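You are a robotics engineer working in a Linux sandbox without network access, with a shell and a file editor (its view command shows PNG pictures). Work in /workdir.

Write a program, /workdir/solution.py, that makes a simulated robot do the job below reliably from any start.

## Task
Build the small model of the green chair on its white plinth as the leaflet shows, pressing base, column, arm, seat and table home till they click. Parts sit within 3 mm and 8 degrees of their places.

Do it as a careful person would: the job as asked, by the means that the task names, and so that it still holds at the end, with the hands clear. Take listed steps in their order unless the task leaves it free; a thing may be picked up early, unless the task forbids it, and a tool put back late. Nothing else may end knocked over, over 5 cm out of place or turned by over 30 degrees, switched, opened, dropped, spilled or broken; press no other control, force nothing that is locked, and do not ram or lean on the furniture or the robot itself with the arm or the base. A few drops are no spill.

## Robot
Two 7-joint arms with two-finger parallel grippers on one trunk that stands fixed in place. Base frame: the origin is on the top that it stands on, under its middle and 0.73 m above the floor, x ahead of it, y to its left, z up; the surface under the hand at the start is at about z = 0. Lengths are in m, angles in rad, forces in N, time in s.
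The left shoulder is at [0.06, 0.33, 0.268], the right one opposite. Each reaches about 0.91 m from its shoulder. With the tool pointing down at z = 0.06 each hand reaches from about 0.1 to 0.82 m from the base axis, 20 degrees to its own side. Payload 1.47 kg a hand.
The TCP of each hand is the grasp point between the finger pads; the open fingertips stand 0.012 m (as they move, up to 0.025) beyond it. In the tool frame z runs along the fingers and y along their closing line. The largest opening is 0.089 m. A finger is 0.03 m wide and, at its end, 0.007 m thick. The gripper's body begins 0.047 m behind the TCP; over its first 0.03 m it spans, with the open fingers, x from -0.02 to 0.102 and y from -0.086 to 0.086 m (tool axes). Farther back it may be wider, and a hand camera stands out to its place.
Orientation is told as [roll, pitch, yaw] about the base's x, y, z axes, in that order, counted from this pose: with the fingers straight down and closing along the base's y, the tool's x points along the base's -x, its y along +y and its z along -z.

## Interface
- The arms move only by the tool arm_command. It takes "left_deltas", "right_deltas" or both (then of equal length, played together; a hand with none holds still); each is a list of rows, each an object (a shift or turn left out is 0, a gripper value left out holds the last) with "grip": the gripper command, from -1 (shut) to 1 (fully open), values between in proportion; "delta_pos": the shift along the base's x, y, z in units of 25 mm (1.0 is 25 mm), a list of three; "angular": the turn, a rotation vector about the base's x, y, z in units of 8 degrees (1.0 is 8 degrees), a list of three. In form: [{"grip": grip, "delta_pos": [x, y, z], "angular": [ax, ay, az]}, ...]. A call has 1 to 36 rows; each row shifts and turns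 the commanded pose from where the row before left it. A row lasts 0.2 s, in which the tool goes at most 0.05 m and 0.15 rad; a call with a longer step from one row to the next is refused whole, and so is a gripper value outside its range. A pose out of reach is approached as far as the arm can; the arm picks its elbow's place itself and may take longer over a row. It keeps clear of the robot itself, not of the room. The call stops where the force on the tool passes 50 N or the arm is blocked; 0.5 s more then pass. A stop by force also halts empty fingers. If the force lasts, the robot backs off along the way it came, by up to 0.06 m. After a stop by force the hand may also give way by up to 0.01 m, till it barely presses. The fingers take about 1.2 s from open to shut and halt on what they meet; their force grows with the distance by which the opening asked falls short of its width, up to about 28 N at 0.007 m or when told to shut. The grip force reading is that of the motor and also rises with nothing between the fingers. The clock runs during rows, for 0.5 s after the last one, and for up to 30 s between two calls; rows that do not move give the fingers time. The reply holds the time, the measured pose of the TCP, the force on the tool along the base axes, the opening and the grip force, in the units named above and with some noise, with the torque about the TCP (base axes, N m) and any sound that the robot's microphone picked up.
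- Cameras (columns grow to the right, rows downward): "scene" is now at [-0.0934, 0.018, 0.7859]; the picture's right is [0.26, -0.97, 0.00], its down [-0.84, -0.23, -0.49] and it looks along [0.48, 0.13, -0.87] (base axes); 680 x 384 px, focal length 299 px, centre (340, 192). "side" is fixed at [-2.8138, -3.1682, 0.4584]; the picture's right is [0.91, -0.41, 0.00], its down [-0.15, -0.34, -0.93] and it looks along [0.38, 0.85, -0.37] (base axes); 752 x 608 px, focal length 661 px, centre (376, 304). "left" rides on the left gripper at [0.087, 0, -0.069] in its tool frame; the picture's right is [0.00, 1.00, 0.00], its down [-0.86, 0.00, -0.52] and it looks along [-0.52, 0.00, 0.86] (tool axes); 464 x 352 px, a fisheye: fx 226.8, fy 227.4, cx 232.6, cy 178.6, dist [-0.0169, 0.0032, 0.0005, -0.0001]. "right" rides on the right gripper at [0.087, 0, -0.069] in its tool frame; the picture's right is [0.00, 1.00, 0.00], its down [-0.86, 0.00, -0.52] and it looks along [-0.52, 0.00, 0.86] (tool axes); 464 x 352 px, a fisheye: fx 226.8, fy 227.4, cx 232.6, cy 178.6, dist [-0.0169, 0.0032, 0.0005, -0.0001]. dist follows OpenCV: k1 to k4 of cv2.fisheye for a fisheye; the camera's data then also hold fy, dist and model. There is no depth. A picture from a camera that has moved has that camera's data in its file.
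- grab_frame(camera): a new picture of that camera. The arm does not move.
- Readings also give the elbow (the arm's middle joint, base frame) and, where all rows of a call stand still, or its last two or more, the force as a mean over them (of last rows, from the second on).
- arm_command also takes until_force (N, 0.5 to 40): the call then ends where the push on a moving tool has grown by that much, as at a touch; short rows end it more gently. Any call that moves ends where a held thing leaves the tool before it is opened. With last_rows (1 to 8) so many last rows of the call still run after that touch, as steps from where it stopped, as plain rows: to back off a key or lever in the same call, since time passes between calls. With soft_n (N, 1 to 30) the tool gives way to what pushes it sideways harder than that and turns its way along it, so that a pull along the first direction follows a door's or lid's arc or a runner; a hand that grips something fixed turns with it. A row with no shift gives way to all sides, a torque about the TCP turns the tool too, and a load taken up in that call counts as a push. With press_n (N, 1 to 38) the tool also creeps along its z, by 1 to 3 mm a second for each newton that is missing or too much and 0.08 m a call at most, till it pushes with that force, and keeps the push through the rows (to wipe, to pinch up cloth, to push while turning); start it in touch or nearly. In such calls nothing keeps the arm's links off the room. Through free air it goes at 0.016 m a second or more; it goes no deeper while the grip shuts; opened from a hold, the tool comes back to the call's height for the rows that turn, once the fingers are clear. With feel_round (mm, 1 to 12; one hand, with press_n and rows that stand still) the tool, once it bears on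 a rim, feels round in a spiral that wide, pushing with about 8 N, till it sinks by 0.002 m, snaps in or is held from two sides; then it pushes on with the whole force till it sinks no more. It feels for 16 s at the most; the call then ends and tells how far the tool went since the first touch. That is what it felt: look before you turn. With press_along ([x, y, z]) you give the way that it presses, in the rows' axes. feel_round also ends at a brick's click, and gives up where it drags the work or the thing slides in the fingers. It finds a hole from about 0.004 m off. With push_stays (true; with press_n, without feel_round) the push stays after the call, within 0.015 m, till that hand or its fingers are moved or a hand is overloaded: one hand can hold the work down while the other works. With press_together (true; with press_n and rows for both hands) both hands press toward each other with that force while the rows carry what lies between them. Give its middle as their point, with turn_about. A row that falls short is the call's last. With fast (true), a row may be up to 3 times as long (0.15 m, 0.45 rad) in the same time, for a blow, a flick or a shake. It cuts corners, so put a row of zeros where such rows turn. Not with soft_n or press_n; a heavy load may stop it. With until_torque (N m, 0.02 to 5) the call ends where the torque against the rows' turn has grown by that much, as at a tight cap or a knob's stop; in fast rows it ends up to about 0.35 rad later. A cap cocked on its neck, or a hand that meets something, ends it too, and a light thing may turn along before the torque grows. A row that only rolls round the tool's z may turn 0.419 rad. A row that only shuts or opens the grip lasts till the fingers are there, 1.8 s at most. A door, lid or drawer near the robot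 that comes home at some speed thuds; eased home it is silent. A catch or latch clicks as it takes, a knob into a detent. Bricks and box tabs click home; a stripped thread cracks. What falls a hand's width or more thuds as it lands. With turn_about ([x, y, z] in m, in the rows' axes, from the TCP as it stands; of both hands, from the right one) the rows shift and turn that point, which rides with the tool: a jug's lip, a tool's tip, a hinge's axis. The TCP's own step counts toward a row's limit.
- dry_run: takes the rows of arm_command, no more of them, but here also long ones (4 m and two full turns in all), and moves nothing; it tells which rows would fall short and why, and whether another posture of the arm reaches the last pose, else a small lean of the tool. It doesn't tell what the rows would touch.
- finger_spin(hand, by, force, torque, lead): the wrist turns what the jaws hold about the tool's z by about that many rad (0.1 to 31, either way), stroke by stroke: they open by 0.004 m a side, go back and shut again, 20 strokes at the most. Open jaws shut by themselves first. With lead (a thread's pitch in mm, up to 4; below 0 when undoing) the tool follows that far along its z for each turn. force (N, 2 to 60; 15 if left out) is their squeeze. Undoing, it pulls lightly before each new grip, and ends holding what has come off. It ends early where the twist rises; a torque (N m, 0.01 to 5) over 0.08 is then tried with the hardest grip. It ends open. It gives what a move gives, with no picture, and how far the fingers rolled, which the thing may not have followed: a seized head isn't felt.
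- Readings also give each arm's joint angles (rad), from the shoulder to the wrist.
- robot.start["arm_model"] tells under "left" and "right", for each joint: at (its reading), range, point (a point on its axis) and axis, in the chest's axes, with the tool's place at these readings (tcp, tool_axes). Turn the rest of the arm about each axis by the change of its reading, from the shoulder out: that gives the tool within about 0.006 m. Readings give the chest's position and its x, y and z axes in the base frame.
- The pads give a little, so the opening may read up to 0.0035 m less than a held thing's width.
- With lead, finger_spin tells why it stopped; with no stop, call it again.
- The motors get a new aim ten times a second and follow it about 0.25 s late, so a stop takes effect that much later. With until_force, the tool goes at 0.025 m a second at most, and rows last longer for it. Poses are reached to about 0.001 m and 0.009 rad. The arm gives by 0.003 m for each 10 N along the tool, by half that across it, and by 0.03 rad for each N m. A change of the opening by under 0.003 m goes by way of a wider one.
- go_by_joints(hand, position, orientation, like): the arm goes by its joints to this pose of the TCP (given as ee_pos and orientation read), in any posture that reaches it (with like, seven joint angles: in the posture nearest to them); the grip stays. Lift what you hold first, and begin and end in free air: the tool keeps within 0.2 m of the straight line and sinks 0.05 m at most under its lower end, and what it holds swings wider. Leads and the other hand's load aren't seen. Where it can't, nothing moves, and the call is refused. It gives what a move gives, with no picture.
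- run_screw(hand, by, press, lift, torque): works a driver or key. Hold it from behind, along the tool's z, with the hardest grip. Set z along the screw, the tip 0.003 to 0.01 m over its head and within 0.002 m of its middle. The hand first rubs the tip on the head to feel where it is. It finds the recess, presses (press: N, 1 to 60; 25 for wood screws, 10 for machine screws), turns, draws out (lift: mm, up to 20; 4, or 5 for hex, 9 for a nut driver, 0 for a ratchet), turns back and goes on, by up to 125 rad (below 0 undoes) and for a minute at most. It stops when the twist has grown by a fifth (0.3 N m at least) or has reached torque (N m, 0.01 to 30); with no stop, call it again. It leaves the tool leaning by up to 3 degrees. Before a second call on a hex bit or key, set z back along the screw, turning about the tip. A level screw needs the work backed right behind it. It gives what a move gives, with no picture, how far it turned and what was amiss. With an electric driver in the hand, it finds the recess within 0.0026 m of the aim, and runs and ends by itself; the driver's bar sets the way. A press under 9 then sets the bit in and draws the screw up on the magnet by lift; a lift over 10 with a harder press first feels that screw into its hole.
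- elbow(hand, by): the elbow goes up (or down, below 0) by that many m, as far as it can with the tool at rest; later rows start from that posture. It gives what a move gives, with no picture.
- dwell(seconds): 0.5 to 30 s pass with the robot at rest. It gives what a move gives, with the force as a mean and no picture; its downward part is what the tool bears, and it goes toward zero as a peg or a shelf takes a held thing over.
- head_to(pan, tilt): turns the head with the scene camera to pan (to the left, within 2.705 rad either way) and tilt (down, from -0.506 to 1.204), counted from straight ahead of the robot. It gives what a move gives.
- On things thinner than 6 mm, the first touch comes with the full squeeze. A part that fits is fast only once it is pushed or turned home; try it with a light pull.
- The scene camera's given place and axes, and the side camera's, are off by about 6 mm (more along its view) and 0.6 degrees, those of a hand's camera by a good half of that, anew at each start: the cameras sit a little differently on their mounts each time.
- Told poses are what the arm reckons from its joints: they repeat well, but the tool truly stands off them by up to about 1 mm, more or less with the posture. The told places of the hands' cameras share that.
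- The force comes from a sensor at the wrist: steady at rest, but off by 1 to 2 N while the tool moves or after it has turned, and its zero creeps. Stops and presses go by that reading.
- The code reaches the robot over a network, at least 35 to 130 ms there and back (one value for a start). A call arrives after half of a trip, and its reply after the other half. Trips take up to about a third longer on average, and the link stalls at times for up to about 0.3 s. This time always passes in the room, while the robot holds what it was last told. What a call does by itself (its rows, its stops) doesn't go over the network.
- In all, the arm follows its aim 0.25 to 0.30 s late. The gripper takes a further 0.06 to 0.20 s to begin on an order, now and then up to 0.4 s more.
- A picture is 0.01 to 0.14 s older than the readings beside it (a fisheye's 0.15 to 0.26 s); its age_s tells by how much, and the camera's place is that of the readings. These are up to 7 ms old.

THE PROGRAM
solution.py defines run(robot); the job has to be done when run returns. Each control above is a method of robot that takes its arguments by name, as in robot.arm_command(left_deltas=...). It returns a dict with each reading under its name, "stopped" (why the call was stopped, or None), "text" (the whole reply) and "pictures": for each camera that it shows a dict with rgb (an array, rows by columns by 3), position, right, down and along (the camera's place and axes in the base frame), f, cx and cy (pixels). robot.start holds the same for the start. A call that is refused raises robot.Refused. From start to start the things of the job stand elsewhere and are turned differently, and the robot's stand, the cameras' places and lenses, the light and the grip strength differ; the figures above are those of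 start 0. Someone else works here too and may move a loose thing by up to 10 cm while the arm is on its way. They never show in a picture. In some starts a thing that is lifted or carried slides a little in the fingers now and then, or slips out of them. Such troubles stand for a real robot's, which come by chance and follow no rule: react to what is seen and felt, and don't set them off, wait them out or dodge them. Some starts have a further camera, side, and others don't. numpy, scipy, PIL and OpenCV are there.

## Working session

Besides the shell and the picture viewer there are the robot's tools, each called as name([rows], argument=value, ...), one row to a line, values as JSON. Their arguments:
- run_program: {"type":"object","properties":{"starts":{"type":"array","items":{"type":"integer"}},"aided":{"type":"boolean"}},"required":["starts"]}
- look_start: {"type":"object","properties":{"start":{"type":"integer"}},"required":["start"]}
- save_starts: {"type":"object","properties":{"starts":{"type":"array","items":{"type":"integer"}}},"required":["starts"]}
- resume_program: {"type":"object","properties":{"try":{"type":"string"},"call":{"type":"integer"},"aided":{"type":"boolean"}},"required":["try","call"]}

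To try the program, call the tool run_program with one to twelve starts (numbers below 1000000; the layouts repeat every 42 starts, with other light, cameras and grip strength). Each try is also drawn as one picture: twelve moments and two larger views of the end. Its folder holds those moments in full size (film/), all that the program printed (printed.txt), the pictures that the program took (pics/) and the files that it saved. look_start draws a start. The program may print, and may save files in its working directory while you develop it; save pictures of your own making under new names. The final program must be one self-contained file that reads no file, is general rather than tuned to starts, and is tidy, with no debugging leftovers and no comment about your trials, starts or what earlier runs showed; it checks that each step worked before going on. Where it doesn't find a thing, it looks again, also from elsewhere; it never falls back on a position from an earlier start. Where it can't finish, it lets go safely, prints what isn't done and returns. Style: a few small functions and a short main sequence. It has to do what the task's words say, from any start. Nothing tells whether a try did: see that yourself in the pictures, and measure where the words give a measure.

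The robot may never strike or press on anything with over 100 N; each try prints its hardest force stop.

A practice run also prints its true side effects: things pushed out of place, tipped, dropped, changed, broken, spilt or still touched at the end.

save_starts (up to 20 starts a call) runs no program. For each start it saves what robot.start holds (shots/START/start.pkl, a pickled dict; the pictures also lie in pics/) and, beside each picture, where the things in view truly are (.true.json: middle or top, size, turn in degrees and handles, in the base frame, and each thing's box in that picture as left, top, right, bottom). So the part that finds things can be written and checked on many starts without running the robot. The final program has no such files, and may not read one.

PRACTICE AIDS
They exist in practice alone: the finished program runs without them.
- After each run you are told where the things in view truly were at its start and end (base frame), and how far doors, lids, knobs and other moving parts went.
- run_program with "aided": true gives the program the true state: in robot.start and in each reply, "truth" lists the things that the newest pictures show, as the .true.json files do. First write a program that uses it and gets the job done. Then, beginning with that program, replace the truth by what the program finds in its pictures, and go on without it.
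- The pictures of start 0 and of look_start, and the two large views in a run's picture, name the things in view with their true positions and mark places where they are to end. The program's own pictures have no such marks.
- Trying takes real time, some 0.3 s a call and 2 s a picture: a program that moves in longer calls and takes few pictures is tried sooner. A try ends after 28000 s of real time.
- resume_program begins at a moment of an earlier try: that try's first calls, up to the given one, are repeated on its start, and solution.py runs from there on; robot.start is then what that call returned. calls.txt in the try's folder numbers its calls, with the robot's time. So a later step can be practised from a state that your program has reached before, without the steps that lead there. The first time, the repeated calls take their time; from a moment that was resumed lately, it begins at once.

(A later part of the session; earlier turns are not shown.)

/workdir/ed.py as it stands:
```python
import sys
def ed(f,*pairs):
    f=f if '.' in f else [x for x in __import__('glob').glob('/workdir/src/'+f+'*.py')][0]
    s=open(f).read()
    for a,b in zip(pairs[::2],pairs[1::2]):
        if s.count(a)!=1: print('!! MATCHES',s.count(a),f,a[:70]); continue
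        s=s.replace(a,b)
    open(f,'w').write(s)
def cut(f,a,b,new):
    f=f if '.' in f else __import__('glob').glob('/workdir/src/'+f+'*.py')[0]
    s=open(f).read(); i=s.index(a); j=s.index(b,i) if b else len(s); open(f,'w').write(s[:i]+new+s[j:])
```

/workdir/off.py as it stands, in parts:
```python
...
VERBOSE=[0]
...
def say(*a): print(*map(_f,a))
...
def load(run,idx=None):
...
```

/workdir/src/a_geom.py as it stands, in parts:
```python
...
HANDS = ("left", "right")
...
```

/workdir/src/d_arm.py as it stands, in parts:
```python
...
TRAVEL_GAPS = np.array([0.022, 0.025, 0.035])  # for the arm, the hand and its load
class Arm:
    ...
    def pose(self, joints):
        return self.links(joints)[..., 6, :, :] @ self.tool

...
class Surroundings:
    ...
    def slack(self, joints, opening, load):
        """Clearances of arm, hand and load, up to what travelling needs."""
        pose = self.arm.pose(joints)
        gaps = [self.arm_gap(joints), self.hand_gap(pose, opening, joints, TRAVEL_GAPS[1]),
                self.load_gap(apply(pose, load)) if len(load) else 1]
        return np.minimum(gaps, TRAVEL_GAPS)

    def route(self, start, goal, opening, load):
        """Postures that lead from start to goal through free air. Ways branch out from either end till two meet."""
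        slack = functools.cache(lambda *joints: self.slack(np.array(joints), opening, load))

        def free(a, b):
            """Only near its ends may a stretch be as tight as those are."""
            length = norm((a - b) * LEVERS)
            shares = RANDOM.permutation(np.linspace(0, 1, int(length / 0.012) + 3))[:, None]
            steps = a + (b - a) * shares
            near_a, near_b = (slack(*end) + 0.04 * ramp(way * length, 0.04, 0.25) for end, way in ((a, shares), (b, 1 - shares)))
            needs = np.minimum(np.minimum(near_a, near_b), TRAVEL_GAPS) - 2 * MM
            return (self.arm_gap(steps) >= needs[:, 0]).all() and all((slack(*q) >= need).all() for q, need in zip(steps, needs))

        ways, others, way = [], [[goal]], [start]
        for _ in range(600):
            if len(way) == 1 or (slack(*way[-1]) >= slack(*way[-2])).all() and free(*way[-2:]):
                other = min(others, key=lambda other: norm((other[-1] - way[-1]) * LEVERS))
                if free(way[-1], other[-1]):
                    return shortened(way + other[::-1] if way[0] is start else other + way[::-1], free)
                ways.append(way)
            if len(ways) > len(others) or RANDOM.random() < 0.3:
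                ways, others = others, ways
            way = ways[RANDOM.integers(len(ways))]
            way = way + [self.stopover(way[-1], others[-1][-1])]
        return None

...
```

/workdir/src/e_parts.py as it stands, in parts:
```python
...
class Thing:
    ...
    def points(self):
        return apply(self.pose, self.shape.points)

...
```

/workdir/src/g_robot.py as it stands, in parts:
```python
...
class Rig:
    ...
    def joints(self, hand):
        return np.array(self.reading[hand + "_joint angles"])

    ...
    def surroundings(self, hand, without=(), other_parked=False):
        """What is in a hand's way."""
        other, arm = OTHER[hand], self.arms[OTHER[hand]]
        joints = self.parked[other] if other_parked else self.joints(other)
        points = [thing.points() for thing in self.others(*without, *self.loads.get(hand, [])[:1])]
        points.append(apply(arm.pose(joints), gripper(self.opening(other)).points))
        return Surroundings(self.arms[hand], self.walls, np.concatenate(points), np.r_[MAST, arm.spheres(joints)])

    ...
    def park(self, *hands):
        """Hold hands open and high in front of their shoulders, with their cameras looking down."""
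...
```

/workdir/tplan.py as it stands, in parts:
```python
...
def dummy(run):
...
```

```bash
cd /workdir; python - <<'E'
from ed import *
ed('d','(slack(*way[-1]) >= slack(*way[-2])).all() and free','(slack(*way[-1]) >= np.minimum(slack(*way[-2]), 0.7 * TRAVEL_GAPS)).all() and free')
E
cat > tmp/t.py <<'E'
import sys; sys.path.insert(0,'/workdir')
from tplan import *
VERBOSE[0]=1
rig=dummy('024_start10'); rig.park(*HANDS); print(rig.parked.keys(),rig.n)
for i in list(range(46))+[51]:
    st=pickle.load(open(f'shots/{i}/start.pkl','rb')); rig.reading.update({k:v for k,v in st.items() if k!='pictures'}); rig.parked={}; rig.things=[]; rig.n=0; rig.moved='right'
    ceiling, leftmost = [0, 0, 1, -0.18], max(rig.arms["left"].points[0, 1] + 0.15, rig.pose("left")[1, 3] + 0.09)
    rig.walls = np.array([[-1, 0, 0, 0.64], [0, -1, 0, leftmost], ceiling]); t=time.time()
    s=[rig.surroundings(h).slack(rig.joints(h),.089,[])[:2]*1e3 for h in HANDS]; p=[rig.pose(h)[:3,3] for h in HANDS]
    rig.park(*HANDS)
    if len(rig.parked)<2 or rig.n>5 or i<2: say(i,len(rig.parked),rig.n,time.time()-t,*s,*p)
E
python tmp/t.py
```

```text
no route right [0.112, 0.48, 0.553, 1.4, -0.253, 1.332, -2.468] [-0.231, -0.499, 0.071, 1.74, 0.089, 1.554, -0.148]
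no route left [-0.456, -0.312, 0.248, 2.278, 0.082, 1.171, 2.892] [-0.275, -0.518, 0.219, 1.739, 0.13, 1.559, -0.044]
no route right [0.112, 0.48, 0.553, 1.4, -0.253, 1.332, -2.468] [-0.231, -0.499, 0.071, 1.74, 0.089, 1.554, -0.148]
no route left [-0.456, -0.312, 0.248, 2.278, 0.082, 1.171, 2.892] [-0.275, -0.518, 0.219, 1.739, 0.13, 1.559, -0.044]
dict_keys([]) 0
no route right [0.534, 0.194, 0.201, 1.681, -0.04, 1.271, -2.398] [-0.137, -0.497, 0.017, 1.74, 0.049, 1.551, -0.113]
no route left [-0.881, -0.67, 0.499, 2.271, 0.302, 1.482, 2.635] [-0.185, -0.509, 0.169, 1.74, 0.09, 1.554, -0.009]
no route right [0.534, 0.194, 0.201, 1.681, -0.04, 1.271, -2.398] [-0.137, -0.497, 0.017, 1.74, 0.049, 1.551, -0.113]
no route left [-0.881, -0.67, 0.499, 2.271, 0.302, 1.482, 2.635] [-0.185, -0.509, 0.169, 1.74, 0.09, 1.554, -0.009]
0 0 0 9.204 [22.0, 6.535] [22.0, 18.693] [0.369, 0.387, 0.323] [0.462, 0.019, 0.272]
no route right [0.85, -0.272, -0.188, 2.142, -0.052, 1.269, -2.457] [-0.044, -0.498, -0.037, 1.741, 0.01, 1.55, -0.079]
no route left [-0.941, -0.513, 0.742, 2.131, 0.344, 1.412, 2.82] [-0.185, -0.509, 0.169, 1.74, 0.09, 1.554, -0.009]
no route right [0.85, -0.272, -0.188, 2.142, -0.052, 1.269, -2.457] [-0.044, -0.498, -0.037, 1.741, 0.01, 1.55, -0.079]
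no route left [-0.941, -0.513, 0.742, 2.131, 0.344, 1.412, 2.82] [-0.185, -0.509, 0.169, 1.74, 0.09, 1.554, -0.009]
1 0 0 8.957 [22.0, 17.68] [22.0, 18.683] [0.436, 0.33, 0.314] [0.38, -0.092, 0.289]
no route right [0.534, 0.176, 0.188, 1.672, -0.035, 1.295, -2.412] [-0.137, -0.497, 0.017, 1.74, 0.049, 1.551, -0.113]
no route left [-0.757, -0.435, 0.321, 2.072, 0.133, 1.487, 2.665] [0.115, -0.497, -0.004, 1.741, -0.04, 1.551, 0.105]
no route right [0.534, 0.176, 0.188, 1.672, -0.035, 1.295, -2.412] [-0.137, -0.497, 0.017, 1.74, 0.049, 1.551, -0.113]
no route left [-0.757, -0.435, 0.321, 2.072, 0.133, 1.487, 2.665] [0.115, -0.497, -0.004, 1.741, -0.04, 1.551, 0.105]
2 0 0 8.006 [22.0, 3.102] [22.0, 18.668] [0.396, 0.449, 0.355] [0.463, 0.013, 0.282]
no route right [0.766, 0.052, 0.077, 1.808, -0.005, 1.279, -2.297] [-0.137, -0.497, 0.017, 1.74, 0.049, 1.551, -0.113]
no route left [-0.778, -0.337, 0.284, 2.208, 0.098, 1.26, 2.602] [0.115, -0.497, -0.004, 1.741, -0.04, 1.551, 0.105]
no route right [0.766, 0.052, 0.077, 1.808, -0.005, 1.279, -2.297] [-0.137, -0.497, 0.017, 1.74, 0.049, 1.551, -0.113]
no route left [-0.778, -0.337, 0.284, 2.208, 0.098, 1.26, 2.602] [0.115, -0.497, -0.004, 1.741, -0.04, 1.551, 0.105]
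3 0 0 7.751 [22.0, 3.308] [22.0, 18.122] [0.404, 0.497, 0.283] [0.39, 0.038, 0.287]
no route right [0.78, 0.065, 0.072, 1.709, -0.005, 1.368, -2.29] [-0.137, -0.497, 0.017, 1.74, 0.049, 1.551, -0.113]
no route left [-0.819, -1.044, 0.379, 2.59, 0.326, 1.566, 2.517] [-0.185, -0.509, 0.169, 1.74, 0.09, 1.554, -0.009]
no route right [0.78, 0.065, 0.072, 1.709, -0.005, 1.368, -2.29] [-0.137, -0.497, 0.017, 1.74, 0.049, 1.551, -0.113]
no route left [-0.819, -1.044, 0.379, 2.59, 0.326, 1.566, 2.517] [-0.185, -0.509, 0.169, 1.74, 0.09, 1.554, -0.009]
4 0 0 7.977 [22.0, 17.269] [22.0, 18.02] [0.272, 0.374, 0.282] [0.389, 0.044, 0.317]
no route right [0.478, 0.099, 0.19, 1.676, -0.019, 1.368, -2.471] [-0.137, -0.497, 0.017, 1.74, 0.049, 1.551, -0.113]
no route left [-0.855, -0.641, 0.457, 2.154, 0.269, 1.576, 2.66] [-0.185, -0.509, 0.169, 1.74, 0.09, 1.554, -0.009]
no route right [0.478, 0.099, 0.19, 1.676, -0.019, 1.368, -2.471] [-0.137, -0.497, 0.017, 1.74, 0.049, 1.551, -0.113]
no route left [-0.855, -0.641, 0.457, 2.154, 0.269, 1.576, 2.66] [-0.185, -0.509, 0.169, 1.74, 0.09, 1.554, -0.009]
5 0 0 10.68 [22.0, 7.991] [22.0, 18.653] [0.368, 0.385, 0.361] [0.462, -0.02, 0.314]
no route right [0.597, 0.211, 0.143, 1.698, -0.031, 1.234, -2.395] [-0.137, -0.497, 0.017, 1.74, 0.049, 1.551, -0.113]
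no route left [-0.89, -0.471, 0.346, 2.37, 0.166, 1.223, 2.508] [0.021, -0.498, 0.05, 1.741, 0.0, 1.55, 0.07]
no route right [0.597, 0.211, 0.143, 1.698, -0.031, 1.234, -2.395] [-0.137, -0.497, 0.017, 1.74, 0.049, 1.551, -0.113]
no route left [-0.89, -0.471, 0.346, 2.37, 0.166, 1.223, 2.508] [0.021, -0.498, 0.05, 1.741, 0.0, 1.55, 0.07]
6 0 0 8.258 [22.0, 2.7] [22.0, 18.713] [0.366, 0.491, 0.26] [0.462, 0.027, 0.257]
no route right [0.38, -0.021, 0.084, 1.986, 0.002, 1.176, -2.679] [-0.231, -0.499, 0.071, 1.74, 0.089, 1.554, -0.148]
no route left [0.335, -0.492, -0.086, 2.194, -0.04, 1.442, -2.878] [-0.185, -0.509, 0.169, 1.74, 0.09, 1.554, -0.009]
no route right [0.38, -0.021, 0.084, 1.986, 0.002, 1.176, -2.679] [-0.231, -0.499, 0.071, 1.74, 0.089, 1.554, -0.148]
no route left [0.335, -0.492, -0.086, 2.194, -0.04, 1.442, -2.878] [-0.185, -0.509, 0.169, 1.74, 0.09, 1.554, -0.009]
7 0 0 10.51 [-11.82, 17.029] [22.0, 17.822] [0.385, 0.256, 0.336] [0.478, -0.12, 0.255]
no route right [0.503, 0.117, 0.178, 1.655, -0.023, 1.37, -2.457] [-0.137, -0.497, 0.017, 1.74, 0.049, 1.551, -0.113]
no route left [-0.913, -0.703, 0.464, 2.279, 0.295, 1.513, 2.578] [-0.071, -0.502, 0.104, 1.741, 0.04, 1.551, 0.035]
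no route right [0.503, 0.117, 0.178, 1.655, -0.023, 1.37, -2.457] [-0.137, -0.497, 0.017, 1.74, 0.049, 1.551, -0.113]
no route left [-0.913, -0.703, 0.464, 2.279, 0.295, 1.513, 2.578] [-0.071, -0.502, 0.104, 1.741, 0.04, 1.551, 0.035]
8 0 0 11.17 [22.0, 2.154] [22.0, 18.636] [0.353, 0.401, 0.329] [0.463, -0.012, 0.314]
no route right [0.784, 0.086, 0.075, 1.566, -0.007, 1.491, -2.281] [-0.137, -0.497, 0.017, 1.74, 0.049, 1.551, -0.113]
no route left [-1.513, -0.267, -0.033, 2.079, -0.009, 1.33, 1.599] [-0.071, -0.502, 0.104, 1.741, 0.04, 1.551, 0.035]
no route right [0.784, 0.086, 0.075, 1.566, -0.007, 1.491, -2.281] [-0.137, -0.497, 0.017, 1.74, 0.049, 1.551, -0.113]
no route left [-1.513, -0.267, -0.033, 2.079, -0.009, 1.33, 1.599] [-0.071, -0.502, 0.104, 1.741, 0.04, 1.551, 0.035]
9 0 0 10.24 [22.0, 2.983] [22.0, 17.883] [0.068, 0.73, 0.311] [0.389, 0.048, 0.358]
no route right [0.112, 0.48, 0.553, 1.4, -0.253, 1.332, -2.468] [-0.231, -0.499, 0.071, 1.74, 0.089, 1.554, -0.148]
no route left [-0.456, -0.312, 0.248, 2.278, 0.082, 1.171, 2.892] [-0.071, -0.502, 0.104, 1.741, 0.04, 1.551, 0.035]
no route right [0.112, 0.48, 0.553, 1.4, -0.253, 1.332, -2.468] [-0.231, -0.499, 0.071, 1.74, 0.089, 1.554, -0.148]
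no route left [-0.456, -0.312, 0.248, 2.278, 0.082, 1.171, 2.892] [-0.071, -0.502, 0.104, 1.741, 0.04, 1.551, 0.035]
10 0 0 14.86 [22.0, 3.421] [12.073, 1.969] [0.437, 0.399, 0.252] [0.576, -0.032, 0.253]
no route right [0.503, 0.122, 0.182, 1.649, -0.023, 1.372, -2.454] [-0.137, -0.497, 0.017, 1.74, 0.049, 1.551, -0.113]
no route left [-1.756, -1.194, 0.824, 2.012, 0.846, 1.998, 2.201] [-0.275, -0.518, 0.219, 1.739, 0.13, 1.559, -0.044]
no route right [0.503, 0.122, 0.182, 1.649, -0.023, 1.372, -2.454] [-0.137, -0.497, 0.017, 1.74, 0.049, 1.551, -0.113]
no route left [-1.756, -1.194, 0.824, 2.012, 0.846, 1.998, 2.201] [-0.275, -0.518, 0.219, 1.739, 0.13, 1.559, -0.044]
11 0 0 10.43 [22.0, 18.237] [22.0, 18.632] [0.408, 0.344, 0.351] [0.462, -0.01, 0.315]
no route right [0.599, -0.173, 0.093, 1.986, 0.016, 1.328, -2.456] [-0.137, -0.497, 0.017, 1.74, 0.049, 1.551, -0.113]
no route left [-0.656, -0.773, 0.442, 2.244, 0.304, 1.62, 2.824] [-0.185, -0.509, 0.169, 1.74, 0.09, 1.554, -0.009]
no route right [0.599, -0.173, 0.093, 1.986, 0.016, 1.328, -2.456] [-0.137, -0.497, 0.017, 1.74, 0.049, 1.551, -0.113]
no route left [-0.656, -0.773, 0.442, 2.244, 0.304, 1.62, 2.824] [-0.185, -0.509, 0.169, 1.74, 0.09, 1.554, -0.009]
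12 0 0 8.214 [22.0, 17.603] [22.0, 18.655] [0.339, 0.315, 0.354] [0.388, -0.054, 0.312]
no route right [0.517, 0.168, 0.19, 1.761, -0.033, 1.216, -2.424] [-0.137, -0.497, 0.017, 1.74, 0.049, 1.551, -0.113]
no route left [-0.724, -0.445, 0.332, 2.082, 0.145, 1.485, 2.707] [0.115, -0.497, -0.004, 1.741, -0.04, 1.551, 0.105]
no route right [0.517, 0.168, 0.19, 1.761, -0.033, 1.216, -2.424] [-0.137, -0.497, 0.017, 1.74, 0.049, 1.551, -0.113]
no route left [-0.724, -0.445, 0.332, 2.082, 0.145, 1.485, 2.707] [0.115, -0.497, -0.004, 1.741, -0.04, 1.551, 0.105]
13 0 0 8.649 [22.0, 2.982] [22.0, 18.697] [0.4, 0.431, 0.354] [0.463, 0.004, 0.255]
no route right [0.468, 0.094, 0.197, 1.639, -0.019, 1.41, -2.475] [-0.137, -0.497, 0.017, 1.74, 0.049, 1.551, -0.113]
no route left [-0.733, -0.803, 0.513, 2.283, 0.365, 1.59, 2.791] [-0.185, -0.509, 0.169, 1.74, 0.09, 1.554, -0.009]
no route right [0.468, 0.094, 0.197, 1.639, -0.019, 1.41, -2.475] [-0.137, -0.497, 0.017, 1.74, 0.049, 1.551, -0.113]
no route left [-0.733, -0.803, 0.513, 2.283, 0.365, 1.59, 2.791] [-0.185, -0.509, 0.169, 1.74, 0.09, 1.554, -0.009]
14 0 0 10.18 [22.0, 17.403] [22.0, 18.638] [0.346, 0.308, 0.337] [0.462, -0.022, 0.33]
no route right [1.41, -0.517, -0.873, 2.211, -0.403, 1.302, -2.423] [0.141, -0.505, -0.144, 1.74, -0.07, 1.553, -0.009]
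no route left [0.377, -0.449, -0.099, 2.327, -0.045, 1.264, -2.84] [-0.185, -0.509, 0.169, 1.74, 0.09, 1.554, -0.009]
no route right [1.41, -0.517, -0.873, 2.211, -0.403, 1.302, -2.423] [0.141, -0.505, -0.144, 1.74, -0.07, 1.553, -0.009]
no route left [0.377, -0.449, -0.099, 2.327, -0.045, 1.264, -2.84] [-0.185, -0.509, 0.169, 1.74, 0.09, 1.554, -0.009]
15 0 0 10.15 [-10.868, 17.11] [22.0, 18.659] [0.395, 0.241, 0.277] [0.421, -0.192, 0.27]
no route right [0.646, -0.215, 0.026, 2.035, 0.005, 1.321, -2.473] [-0.137, -0.497, 0.017, 1.74, 0.049, 1.551, -0.113]
no route left [-0.922, -0.518, 0.763, 2.068, 0.351, 1.471, 2.876] [-0.185, -0.509, 0.169, 1.74, 0.09, 1.554, -0.009]
no route right [0.646, -0.215, 0.026, 2.035, 0.005, 1.321, -2.473] [-0.137, -0.497, 0.017, 1.74, 0.049, 1.551, -0.113]
no route left [-0.922, -0.518, 0.763, 2.068, 0.351, 1.471, 2.876] [-0.185, -0.509, 0.169, 1.74, 0.09, 1.554, -0.009]
16 0 0 8.832 [22.0, 18.095] [22.0, 18.678] [0.437, 0.305, 0.333] [0.385, -0.07, 0.309]
no route right [1.407, -0.527, -0.867, 2.213, -0.408, 1.311, -2.419] [0.141, -0.505, -0.144, 1.74, -0.07, 1.553, -0.009]
no route left [0.417, -0.471, 0.07, 2.124, 0.031, 1.487, -2.665] [-0.185, -0.509, 0.169, 1.74, 0.09, 1.554, -0.009]
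no route right [1.407, -0.527, -0.867, 2.213, -0.408, 1.311, -2.419] [0.141, -0.505, -0.144, 1.74, -0.07, 1.553, -0.009]
no route left [0.417, -0.471, 0.07, 2.124, 0.031, 1.487, -2.665] [-0.185, -0.509, 0.169, 1.74, 0.09, 1.554, -0.009]
17 0 0 7.822 [-2.308, 17.728] [22.0, 18.656] [0.355, 0.165, 0.355] [0.42, -0.195, 0.272]
no route right [0.77, 0.103, 0.105, 1.557, -0.01, 1.48, -2.265] [-0.137, -0.497, 0.017, 1.74, 0.049, 1.551, -0.113]
no route left [-1.372, -1.009, 0.593, 2.248, 0.506, 1.785, 2.232] [-0.071, -0.502, 0.104, 1.741, 0.04, 1.551, 0.035]
no route right [0.77, 0.103, 0.105, 1.557, -0.01, 1.48, -2.265] [-0.137, -0.497, 0.017, 1.74, 0.049, 1.551, -0.113]
no route left [-1.372, -1.009, 0.593, 2.248, 0.506, 1.785, 2.232] [-0.071, -0.502, 0.104, 1.741, 0.04, 1.551, 0.035]
18 0 0 8.42 [9.564, 2.955] [22.0, 17.764] [0.318, 0.394, 0.354] [0.388, 0.056, 0.354]
no route right [0.613, 0.218, 0.14, 1.491, -0.03, 1.435, -2.389] [-0.137, -0.497, 0.017, 1.74, 0.049, 1.551, -0.113]
no route left [-1.07, -1.129, 0.407, 2.515, 0.37, 1.712, 2.307] [-0.185, -0.509, 0.169, 1.74, 0.09, 1.554, -0.009]
no route right [0.613, 0.218, 0.14, 1.491, -0.03, 1.435, -2.389] [-0.137, -0.497, 0.017, 1.74, 0.049, 1.551, -0.113]
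no route left [-1.07, -1.129, 0.407, 2.515, 0.37, 1.712, 2.307] [-0.185, -0.509, 0.169, 1.74, 0.09, 1.554, -0.009]
19 0 0 7.462 [0.895, 6.344] [22.0, 18.609] [0.254, 0.387, 0.31] [0.462, 0.031, 0.326]
no route right [0.45, 0.126, 0.239, 1.653, -0.031, 1.367, -2.447] [-0.137, -0.497, 0.017, 1.74, 0.049, 1.551, -0.113]
no route left [-0.885, -0.77, 0.45, 2.218, 0.309, 1.637, 2.611] [-0.185, -0.509, 0.169, 1.74, 0.09, 1.554, -0.009]
no route right [0.45, 0.126, 0.239, 1.653, -0.031, 1.367, -2.447] [-0.137, -0.497, 0.017, 1.74, 0.049, 1.551, -0.113]
no route left [-0.885, -0.77, 0.45, 2.218, 0.309, 1.637, 2.611] [-0.185, -0.509, 0.169, 1.74, 0.09, 1.554, -0.009]
20 0 0 7.47 [22.0, 16.948] [22.0, 18.63] [0.338, 0.372, 0.361] [0.463, -0.009, 0.312]
no route right [0.445, -0.054, 0.098, 1.993, 0.005, 1.203, -2.602] [-0.137, -0.497, 0.017, 1.74, 0.049, 1.551, -0.113]
no route left [0.264, -0.511, -0.042, 2.314, -0.023, 1.339, -2.911] [-0.185, -0.509, 0.169, 1.74, 0.09, 1.554, -0.009]
no route right [0.445, -0.054, 0.098, 1.993, 0.005, 1.203, -2.602] [-0.137, -0.497, 0.017, 1.74, 0.049, 1.551, -0.113]
no route left [0.264, -0.511, -0.042, 2.314, -0.023, 1.339, -2.911] [-0.185, -0.509, 0.169, 1.74, 0.09, 1.554, -0.009]
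21 0 0 7.956 [-5.451, 17.126] [22.0, 18.458] [0.383, 0.262, 0.299] [0.454, -0.092, 0.265]
no route right [0.728, 0.321, 0.087, 1.545, -0.028, 1.276, -2.323] [-0.137, -0.497, 0.017, 1.74, 0.049, 1.551, -0.113]
no route left [-0.74, -0.723, 0.185, 2.553, 0.126, 1.304, 2.508] [0.115, -0.497, -0.004, 1.741, -0.04, 1.551, 0.105]
no route right [0.728, 0.321, 0.087, 1.545, -0.028, 1.276, -2.323] [-0.137, -0.497, 0.017, 1.74, 0.049, 1.551, -0.113]
no route left [-0.74, -0.723, 0.185, 2.553, 0.126, 1.304, 2.508] [0.115, -0.497, -0.004, 1.741, -0.04, 1.551, 0.105]
22 0 0 7.761 [22.0, 2.792] [22.0, 18.264] [0.301, 0.463, 0.259] [0.456, 0.078, 0.258]
no route right [0.768, 0.073, 0.087, 1.798, -0.007, 1.271, -2.285] [-0.137, -0.497, 0.017, 1.74, 0.049, 1.551, -0.113]
no route left [-0.96, -0.791, 0.494, 2.211, 0.346, 1.655, 2.574] [-0.185, -0.509, 0.169, 1.74, 0.09, 1.554, -0.009]
no route right [0.768, 0.073, 0.087, 1.798, -0.007, 1.271, -2.285] [-0.137, -0.497, 0.017, 1.74, 0.049, 1.551, -0.113]
no route left [-0.96, -0.791, 0.494, 2.211, 0.346, 1.655, 2.574] [-0.185, -0.509, 0.169, 1.74, 0.09, 1.554, -0.009]
23 0 0 7.62 [22.0, 17.008] [22.0, 18.023] [0.34, 0.371, 0.36] [0.389, 0.047, 0.282]
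no route right [0.3, 0.33, 0.387, 1.543, -0.126, 1.293, -2.436] [-0.231, -0.499, 0.071, 1.74, 0.089, 1.554, -0.148]
no route left [-0.862, -0.668, 0.456, 2.248, 0.278, 1.515, 2.632] [-0.185, -0.509, 0.169, 1.74, 0.09, 1.554, -0.009]
no route right [0.3, 0.33, 0.387, 1.543, -0.126, 1.293, -2.436] [-0.231, -0.499, 0.071, 1.74, 0.089, 1.554, -0.148]
no route left [-0.862, -0.668, 0.456, 2.248, 0.278, 1.515, 2.632] [-0.185, -0.509, 0.169, 1.74, 0.09, 1.554, -0.009]
24 0 0 7.744 [22.0, 2.92] [22.0, 18.661] [0.362, 0.393, 0.335] [0.52, -0.001, 0.263]
no route right [0.771, -0.243, -0.106, 2.122, -0.028, 1.262, -2.464] [-0.044, -0.498, -0.037, 1.741, 0.01, 1.55, -0.079]
no route left [-0.798, -0.497, 0.628, 2.257, 0.293, 1.309, 2.833] [-0.185, -0.509, 0.169, 1.74, 0.09, 1.554, -0.009]
no route right [0.771, -0.243, -0.106, 2.122, -0.028, 1.262, -2.464] [-0.044, -0.498, -0.037, 1.741, 0.01, 1.55, -0.079]
no route left [-0.798, -0.497, 0.628, 2.257, 0.293, 1.309, 2.833] [-0.185, -0.509, 0.169, 1.74, 0.09, 1.554, -0.009]
25 0 0 8.326 [22.0, 17.823] [22.0, 18.693] [0.424, 0.343, 0.282] [0.383, -0.083, 0.287]
no route right [0.682, -0.22, -0.012, 2.035, -0.002, 1.326, -2.47] [-0.137, -0.497, 0.017, 1.74, 0.049, 1.551, -0.113]
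no route left [0.454, -0.419, -0.131, 2.135, -0.054, 1.422, -2.801] [-0.185, -0.509, 0.169, 1.74, 0.09, 1.554, -0.009]
no route right [0.682, -0.22, -0.012, 2.035, -0.002, 1.326, -2.47] [-0.137, -0.497, 0.017, 1.74, 0.049, 1.551, -0.113]
no route left [0.454, -0.419, -0.131, 2.135, -0.054, 1.422, -2.801] [-0.185, -0.509, 0.169, 1.74, 0.09, 1.554, -0.009]
26 0 0 8.034 [-12.963, 17.094] [22.0, 18.671] [0.402, 0.229, 0.336] [0.385, -0.073, 0.311]
no route right [0.567, 0.195, 0.173, 1.564, -0.035, 1.382, -2.398] [-0.137, -0.497, 0.017, 1.74, 0.049, 1.551, -0.113]
no route left [-0.918, -1.023, 0.48, 2.484, 0.403, 1.621, 2.506] [-0.185, -0.509, 0.169, 1.74, 0.09, 1.554, -0.009]
no route right [0.567, 0.195, 0.173, 1.564, -0.035, 1.382, -2.398] [-0.137, -0.497, 0.017, 1.74, 0.049, 1.551, -0.113]
no route left [-0.918, -1.023, 0.48, 2.484, 0.403, 1.621, 2.506] [-0.185, -0.509, 0.169, 1.74, 0.09, 1.554, -0.009]
27 0 0 7.594 [22.0, 17.296] [22.0, 18.641] [0.294, 0.356, 0.302] [0.462, 0.023, 0.311]
no route right [0.77, -0.241, -0.098, 2.023, -0.024, 1.36, -2.463] [-0.044, -0.498, -0.037, 1.741, 0.01, 1.55, -0.079]
no route left [0.375, -0.45, -0.093, 2.149, -0.04, 1.443, -2.843] [-0.185, -0.509, 0.169, 1.74, 0.09, 1.554, -0.009]
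no route right [0.77, -0.241, -0.098, 2.023, -0.024, 1.36, -2.463] [-0.044, -0.498, -0.037, 1.741, 0.01, 1.55, -0.079]
no route left [0.375, -0.45, -0.093, 2.149, -0.04, 1.443, -2.843] [-0.185, -0.509, 0.169, 1.74, 0.09, 1.554, -0.009]
28 0 0 8.986 [-10.477, 17.025] [22.0, 18.646] [0.394, 0.242, 0.341] [0.383, -0.08, 0.322]
no route right [0.764, -0.229, -0.087, 1.972, -0.023, 1.395, -2.457] [-0.137, -0.497, 0.017, 1.74, 0.049, 1.551, -0.113]
no route left [0.368, -0.449, -0.089, 2.29, -0.04, 1.3, -2.841] [-0.185, -0.509, 0.169, 1.74, 0.09, 1.554, -0.009]
no route right [0.764, -0.229, -0.087, 1.972, -0.023, 1.395, -2.457] [-0.137, -0.497, 0.017, 1.74, 0.049, 1.551, -0.113]
no route left [0.368, -0.449, -0.089, 2.29, -0.04, 1.3, -2.841] [-0.185, -0.509, 0.169, 1.74, 0.09, 1.554, -0.009]
29 0 0 7.812 [-9.726, 17.093] [22.0, 18.624] [0.396, 0.24, 0.291] [0.385, -0.076, 0.335]
no route right [0.756, 0.054, 0.084, 1.607, -0.005, 1.482, -2.304] [-0.137, -0.497, 0.017, 1.74, 0.049, 1.551, -0.113]
no route left [-1.045, -0.389, 0.469, 2.121, 0.176, 1.375, 2.501] [0.021, -0.498, 0.05, 1.741, 0.0, 1.55, 0.07]
no route right [0.756, 0.054, 0.084, 1.607, -0.005, 1.482, -2.304] [-0.137, -0.497, 0.017, 1.74, 0.049, 1.551, -0.113]
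no route left [-1.045, -0.389, 0.469, 2.121, 0.176, 1.375, 2.501] [0.021, -0.498, 0.05, 1.741, 0.0, 1.55, 0.07]
30 0 0 8.899 [22.0, 2.861] [22.0, 18.073] [0.396, 0.504, 0.318] [0.39, 0.035, 0.358]
no route right [0.794, 0.079, 0.066, 1.765, -0.005, 1.297, -2.279] [-0.137, -0.497, 0.017, 1.74, 0.049, 1.551, -0.113]
no route left [-1.143, -0.628, -0.075, 2.274, -0.045, 1.494, 1.939] [0.021, -0.498, 0.05, 1.741, 0.0, 1.55, 0.07]
no route right [0.794, 0.079, 0.066, 1.765, -0.005, 1.297, -2.279] [-0.137, -0.497, 0.017, 1.74, 0.049, 1.551, -0.113]
no route left [-1.143, -0.628, -0.075, 2.274, -0.045, 1.494, 1.939] [0.021, -0.498, 0.05, 1.741, 0.0, 1.55, 0.07]
31 0 0 8.489 [22.0, 3.084] [22.0, 17.962] [0.152, 0.61, 0.341] [0.388, 0.05, 0.291]
no route right [1.1, -0.414, -0.426, 2.143, -0.169, 1.381, -2.403] [0.049, -0.5, -0.091, 1.741, -0.03, 1.551, -0.044]
no route left [0.365, -0.545, 0.07, 2.175, 0.035, 1.511, -2.719] [-0.185, -0.509, 0.169, 1.74, 0.09, 1.554, -0.009]
no route right [1.1, -0.414, -0.426, 2.143, -0.169, 1.381, -2.403] [0.049, -0.5, -0.091, 1.741, -0.03, 1.551, -0.044]
no route left [0.365, -0.545, 0.07, 2.175, 0.035, 1.511, -2.719] [-0.185, -0.509, 0.169, 1.74, 0.09, 1.554, -0.009]
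32 0 0 8.079 [-7.462, 17.365] [22.0, 18.636] [0.343, 0.19, 0.356] [0.37, -0.128, 0.319]
no route right [0.782, -0.108, -0.038, 1.871, -0.003, 1.377, -2.396] [-0.044, -0.498, -0.037, 1.741, 0.01, 1.55, -0.079]
no route left [-0.859, -0.651, 0.463, 2.157, 0.272, 1.583, 2.663] [-0.185, -0.509, 0.169, 1.74, 0.09, 1.554, -0.009]
no route right [0.782, -0.108, -0.038, 1.871, -0.003, 1.377, -2.396] [-0.044, -0.498, -0.037, 1.741, 0.01, 1.55, -0.079]
no route left [-0.859, -0.651, 0.463, 2.157, 0.272, 1.583, 2.663] [-0.185, -0.509, 0.169, 1.74, 0.09, 1.554, -0.009]
33 0 0 7.906 [22.0, 10.745] [22.0, 18.646] [0.366, 0.382, 0.361] [0.39, -0.028, 0.329]
no route right [0.735, 0.298, 0.065, 1.517, -0.019, 1.326, -2.34] [-0.137, -0.497, 0.017, 1.74, 0.049, 1.551, -0.113]
no route left [-0.956, -1.112, 0.36, 2.567, 0.325, 1.655, 2.379] [-0.185, -0.509, 0.169, 1.74, 0.09, 1.554, -0.009]
no route right [0.735, 0.298, 0.065, 1.517, -0.019, 1.326, -2.34] [-0.137, -0.497, 0.017, 1.74, 0.049, 1.551, -0.113]
no route left [-0.956, -1.112, 0.36, 2.567, 0.325, 1.655, 2.379] [-0.185, -0.509, 0.169, 1.74, 0.09, 1.554, -0.009]
34 0 0 8.842 [22.0, 4.508] [22.0, 18.334] [0.251, 0.389, 0.296] [0.457, 0.07, 0.278]
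no route right [0.761, 0.061, 0.082, 1.599, -0.005, 1.484, -2.299] [-0.137, -0.497, 0.017, 1.74, 0.049, 1.551, -0.113]
no route left [-0.953, -1.038, 0.346, 2.417, 0.302, 1.73, 2.421] [-0.185, -0.509, 0.169, 1.74, 0.09, 1.554, -0.009]
no route right [0.761, 0.061, 0.082, 1.599, -0.005, 1.484, -2.299] [-0.137, -0.497, 0.017, 1.74, 0.049, 1.551, -0.113]
no route left [-0.953, -1.038, 0.346, 2.417, 0.302, 1.73, 2.421] [-0.185, -0.509, 0.169, 1.74, 0.09, 1.554, -0.009]
35 0 0 7.631 [22.0, 9.628] [22.0, 18.04] [0.26, 0.383, 0.339] [0.39, 0.038, 0.357]
no route right [0.531, 0.164, 0.185, 1.588, -0.031, 1.393, -2.421] [-0.137, -0.497, 0.017, 1.74, 0.049, 1.551, -0.113]
no route left [-0.86, -0.834, 0.634, 2.264, 0.456, 1.6, 2.751] [-0.185, -0.509, 0.169, 1.74, 0.09, 1.554, -0.009]
no route right [0.531, 0.164, 0.185, 1.588, -0.031, 1.393, -2.421] [-0.137, -0.497, 0.017, 1.74, 0.049, 1.551, -0.113]
no route left [-0.86, -0.834, 0.634, 2.264, 0.456, 1.6, 2.751] [-0.185, -0.509, 0.169, 1.74, 0.09, 1.554, -0.009]
36 0 0 8.23 [22.0, 17.192] [22.0, 18.616] [0.359, 0.293, 0.33] [0.463, 0.008, 0.317]
no route right [0.714, 0.284, 0.073, 1.6, -0.023, 1.255, -2.353] [-0.137, -0.497, 0.017, 1.74, 0.049, 1.551, -0.113]
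no route left [-0.812, -0.634, 0.463, 2.293, 0.271, 1.435, 2.676] [-0.185, -0.509, 0.169, 1.74, 0.09, 1.554, -0.009]
no route right [0.714, 0.284, 0.073, 1.6, -0.023, 1.255, -2.353] [-0.137, -0.497, 0.017, 1.74, 0.049, 1.551, -0.113]
no route left [-0.812, -0.634, 0.463, 2.293, 0.271, 1.435, 2.676] [-0.185, -0.509, 0.169, 1.74, 0.09, 1.554, -0.009]
37 0 0 8.395 [22.0, 4.578] [22.0, 18.445] [0.373, 0.388, 0.312] [0.459, 0.061, 0.256]
no route right [0.63, -0.173, 0.059, 2.073, 0.01, 1.243, -2.456] [-0.137, -0.497, 0.017, 1.74, 0.049, 1.551, -0.113]
no route left [0.328, -0.501, -0.084, 2.278, -0.04, 1.361, -2.88] [-0.185, -0.509, 0.169, 1.74, 0.09, 1.554, -0.009]
no route right [0.63, -0.173, 0.059, 2.073, 0.01, 1.243, -2.456] [-0.137, -0.497, 0.017, 1.74, 0.049, 1.551, -0.113]
no route left [0.328, -0.501, -0.084, 2.278, -0.04, 1.361, -2.88] [-0.185, -0.509, 0.169, 1.74, 0.09, 1.554, -0.009]
38 0 0 8.532 [-12.03, 17.07] [22.0, 18.693] [0.385, 0.256, 0.309] [0.388, -0.057, 0.281]
no route right [0.494, 0.152, 0.211, 1.511, -0.031, 1.482, -2.436] [-0.137, -0.497, 0.017, 1.74, 0.049, 1.551, -0.113]
no route left [-1.183, -0.37, 0.876, 2.012, 0.286, 1.379, 2.744] [-0.185, -0.509, 0.169, 1.74, 0.09, 1.554, -0.009]
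no route right [0.494, 0.152, 0.211, 1.511, -0.031, 1.482, -2.436] [-0.137, -0.497, 0.017, 1.74, 0.049, 1.551, -0.113]
no route left [-1.183, -0.37, 0.876, 2.012, 0.286, 1.379, 2.744] [-0.185, -0.509, 0.169, 1.74, 0.09, 1.554, -0.009]
39 0 0 7.703 [22.0, 2.853] [22.0, 18.57] [0.471, 0.391, 0.314] [0.463, -0.002, 0.35]
no route right [0.654, -0.199, 0.026, 1.96, 0.005, 1.379, -2.463] [-0.137, -0.497, 0.017, 1.74, 0.049, 1.551, -0.113]
no route left [-0.604, -0.583, 0.318, 2.215, 0.173, 1.485, 2.791] [-0.185, -0.509, 0.169, 1.74, 0.09, 1.554, -0.009]
no route right [0.654, -0.199, 0.026, 1.96, 0.005, 1.379, -2.463] [-0.137, -0.497, 0.017, 1.74, 0.049, 1.551, -0.113]
no route left [-0.604, -0.583, 0.318, 2.215, 0.173, 1.485, 2.791] [-0.185, -0.509, 0.169, 1.74, 0.09, 1.554, -0.009]
40 0 0 8.596 [22.0, 11.316] [22.0, 18.637] [0.373, 0.382, 0.34] [0.386, -0.064, 0.33]
no route right [0.618, 0.157, 0.084, 1.545, -0.016, 1.44, -2.436] [-0.137, -0.497, 0.017, 1.74, 0.049, 1.551, -0.113]
no route left [-0.709, -0.293, 0.286, 2.084, 0.084, 1.34, 2.688] [0.115, -0.497, -0.004, 1.741, -0.04, 1.551, 0.105]
no route right [0.618, 0.157, 0.084, 1.545, -0.016, 1.44, -2.436] [-0.137, -0.497, 0.017, 1.74, 0.049, 1.551, -0.113]
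no route left [-0.709, -0.293, 0.286, 2.084, 0.084, 1.34, 2.688] [0.115, -0.497, -0.004, 1.741, -0.04, 1.551, 0.105]
41 0 0 8.316 [22.0, 2.839] [22.0, 18.591] [0.428, 0.476, 0.313] [0.463, 0.005, 0.335]
no route right [0.763, 0.059, 0.084, 1.628, -0.002, 1.45, -2.293] [-0.137, -0.497, 0.017, 1.74, 0.049, 1.551, -0.113]
no route left [-0.867, -0.677, 0.401, 2.189, 0.248, 1.588, 2.599] [-0.071, -0.502, 0.104, 1.741, 0.04, 1.551, 0.035]
no route right [0.763, 0.059, 0.084, 1.628, -0.002, 1.45, -2.293] [-0.137, -0.497, 0.017, 1.74, 0.049, 1.551, -0.113]
no route left [-0.867, -0.677, 0.401, 2.189, 0.248, 1.588, 2.599] [-0.071, -0.502, 0.104, 1.741, 0.04, 1.551, 0.035]
42 0 0 8.837 [22.0, 2.517] [22.0, 18.005] [0.348, 0.404, 0.361] [0.389, 0.04, 0.348]
no route right [0.794, -0.286, -0.14, 2.033, -0.04, 1.393, -2.475] [-0.044, -0.498, -0.037, 1.741, 0.01, 1.55, -0.079]
no route left [-1.007, -0.571, 0.881, 2.255, 0.447, 1.302, 2.803] [-0.185, -0.509, 0.169, 1.74, 0.09, 1.554, -0.009]
no route right [0.794, -0.286, -0.14, 2.033, -0.04, 1.393, -2.475] [-0.044, -0.498, -0.037, 1.741, 0.01, 1.55, -0.079]
no route left [-1.007, -0.571, 0.881, 2.255, 0.447, 1.302, 2.803] [-0.185, -0.509, 0.169, 1.74, 0.09, 1.554, -0.009]
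43 0 0 7.009 [22.0, 17.618] [22.0, 18.646] [0.436, 0.308, 0.262] [0.38, -0.097, 0.332]
no route right [0.777, 0.063, 0.072, 1.801, -0.003, 1.279, -2.293] [-0.137, -0.497, 0.017, 1.74, 0.049, 1.551, -0.113]
no route left [-0.906, -0.464, 0.302, 2.08, 0.136, 1.51, 2.499] [0.021, -0.498, 0.05, 1.741, 0.0, 1.55, 0.07]
no route right [0.777, 0.063, 0.072, 1.801, -0.003, 1.279, -2.293] [-0.137, -0.497, 0.017, 1.74, 0.049, 1.551, -0.113]
no route left [-0.906, -0.464, 0.302, 2.08, 0.136, 1.51, 2.499] [0.021, -0.498, 0.05, 1.741, 0.0, 1.55, 0.07]
44 0 0 10.32 [22.0, 2.464] [22.0, 18.087] [0.363, 0.497, 0.361] [0.39, 0.042, 0.286]
no route right [0.735, 0.047, 0.101, 1.635, -0.005, 1.461, -2.304] [-0.137, -0.497, 0.017, 1.74, 0.049, 1.551, -0.113]
no route left [-1.129, -0.34, 0.674, 2.208, 0.225, 1.213, 2.58] [-0.071, -0.502, 0.104, 1.741, 0.04, 1.551, 0.035]
no route right [0.735, 0.047, 0.101, 1.635, -0.005, 1.461, -2.304] [-0.137, -0.497, 0.017, 1.74, 0.049, 1.551, -0.113]
no route left [-1.129, -0.34, 0.674, 2.208, 0.225, 1.213, 2.58] [-0.071, -0.502, 0.104, 1.741, 0.04, 1.551, 0.035]
45 0 0 12.08 [22.0, 2.927] [22.0, 18.084] [0.431, 0.474, 0.262] [0.39, 0.033, 0.35]
no route right [0.536, 0.178, 0.19, 1.492, -0.033, 1.473, -2.417] [-0.137, -0.497, 0.017, 1.74, 0.049, 1.551, -0.113]
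no route left [-1.511, -0.265, -0.033, 2.005, -0.009, 1.401, 1.6] [-0.071, -0.502, 0.104, 1.741, 0.04, 1.551, 0.035]
no route right [0.536, 0.178, 0.19, 1.492, -0.033, 1.473, -2.417] [-0.137, -0.497, 0.017, 1.74, 0.049, 1.551, -0.113]
no route left [-1.511, -0.265, -0.033, 2.005, -0.009, 1.401, 1.6] [-0.071, -0.502, 0.104, 1.741, 0.04, 1.551, 0.035]
51 0 0 10.66 [22.0, 2.754] [22.0, 18.578] [0.068, 0.73, 0.336] [0.463, 0.011, 0.344]
```

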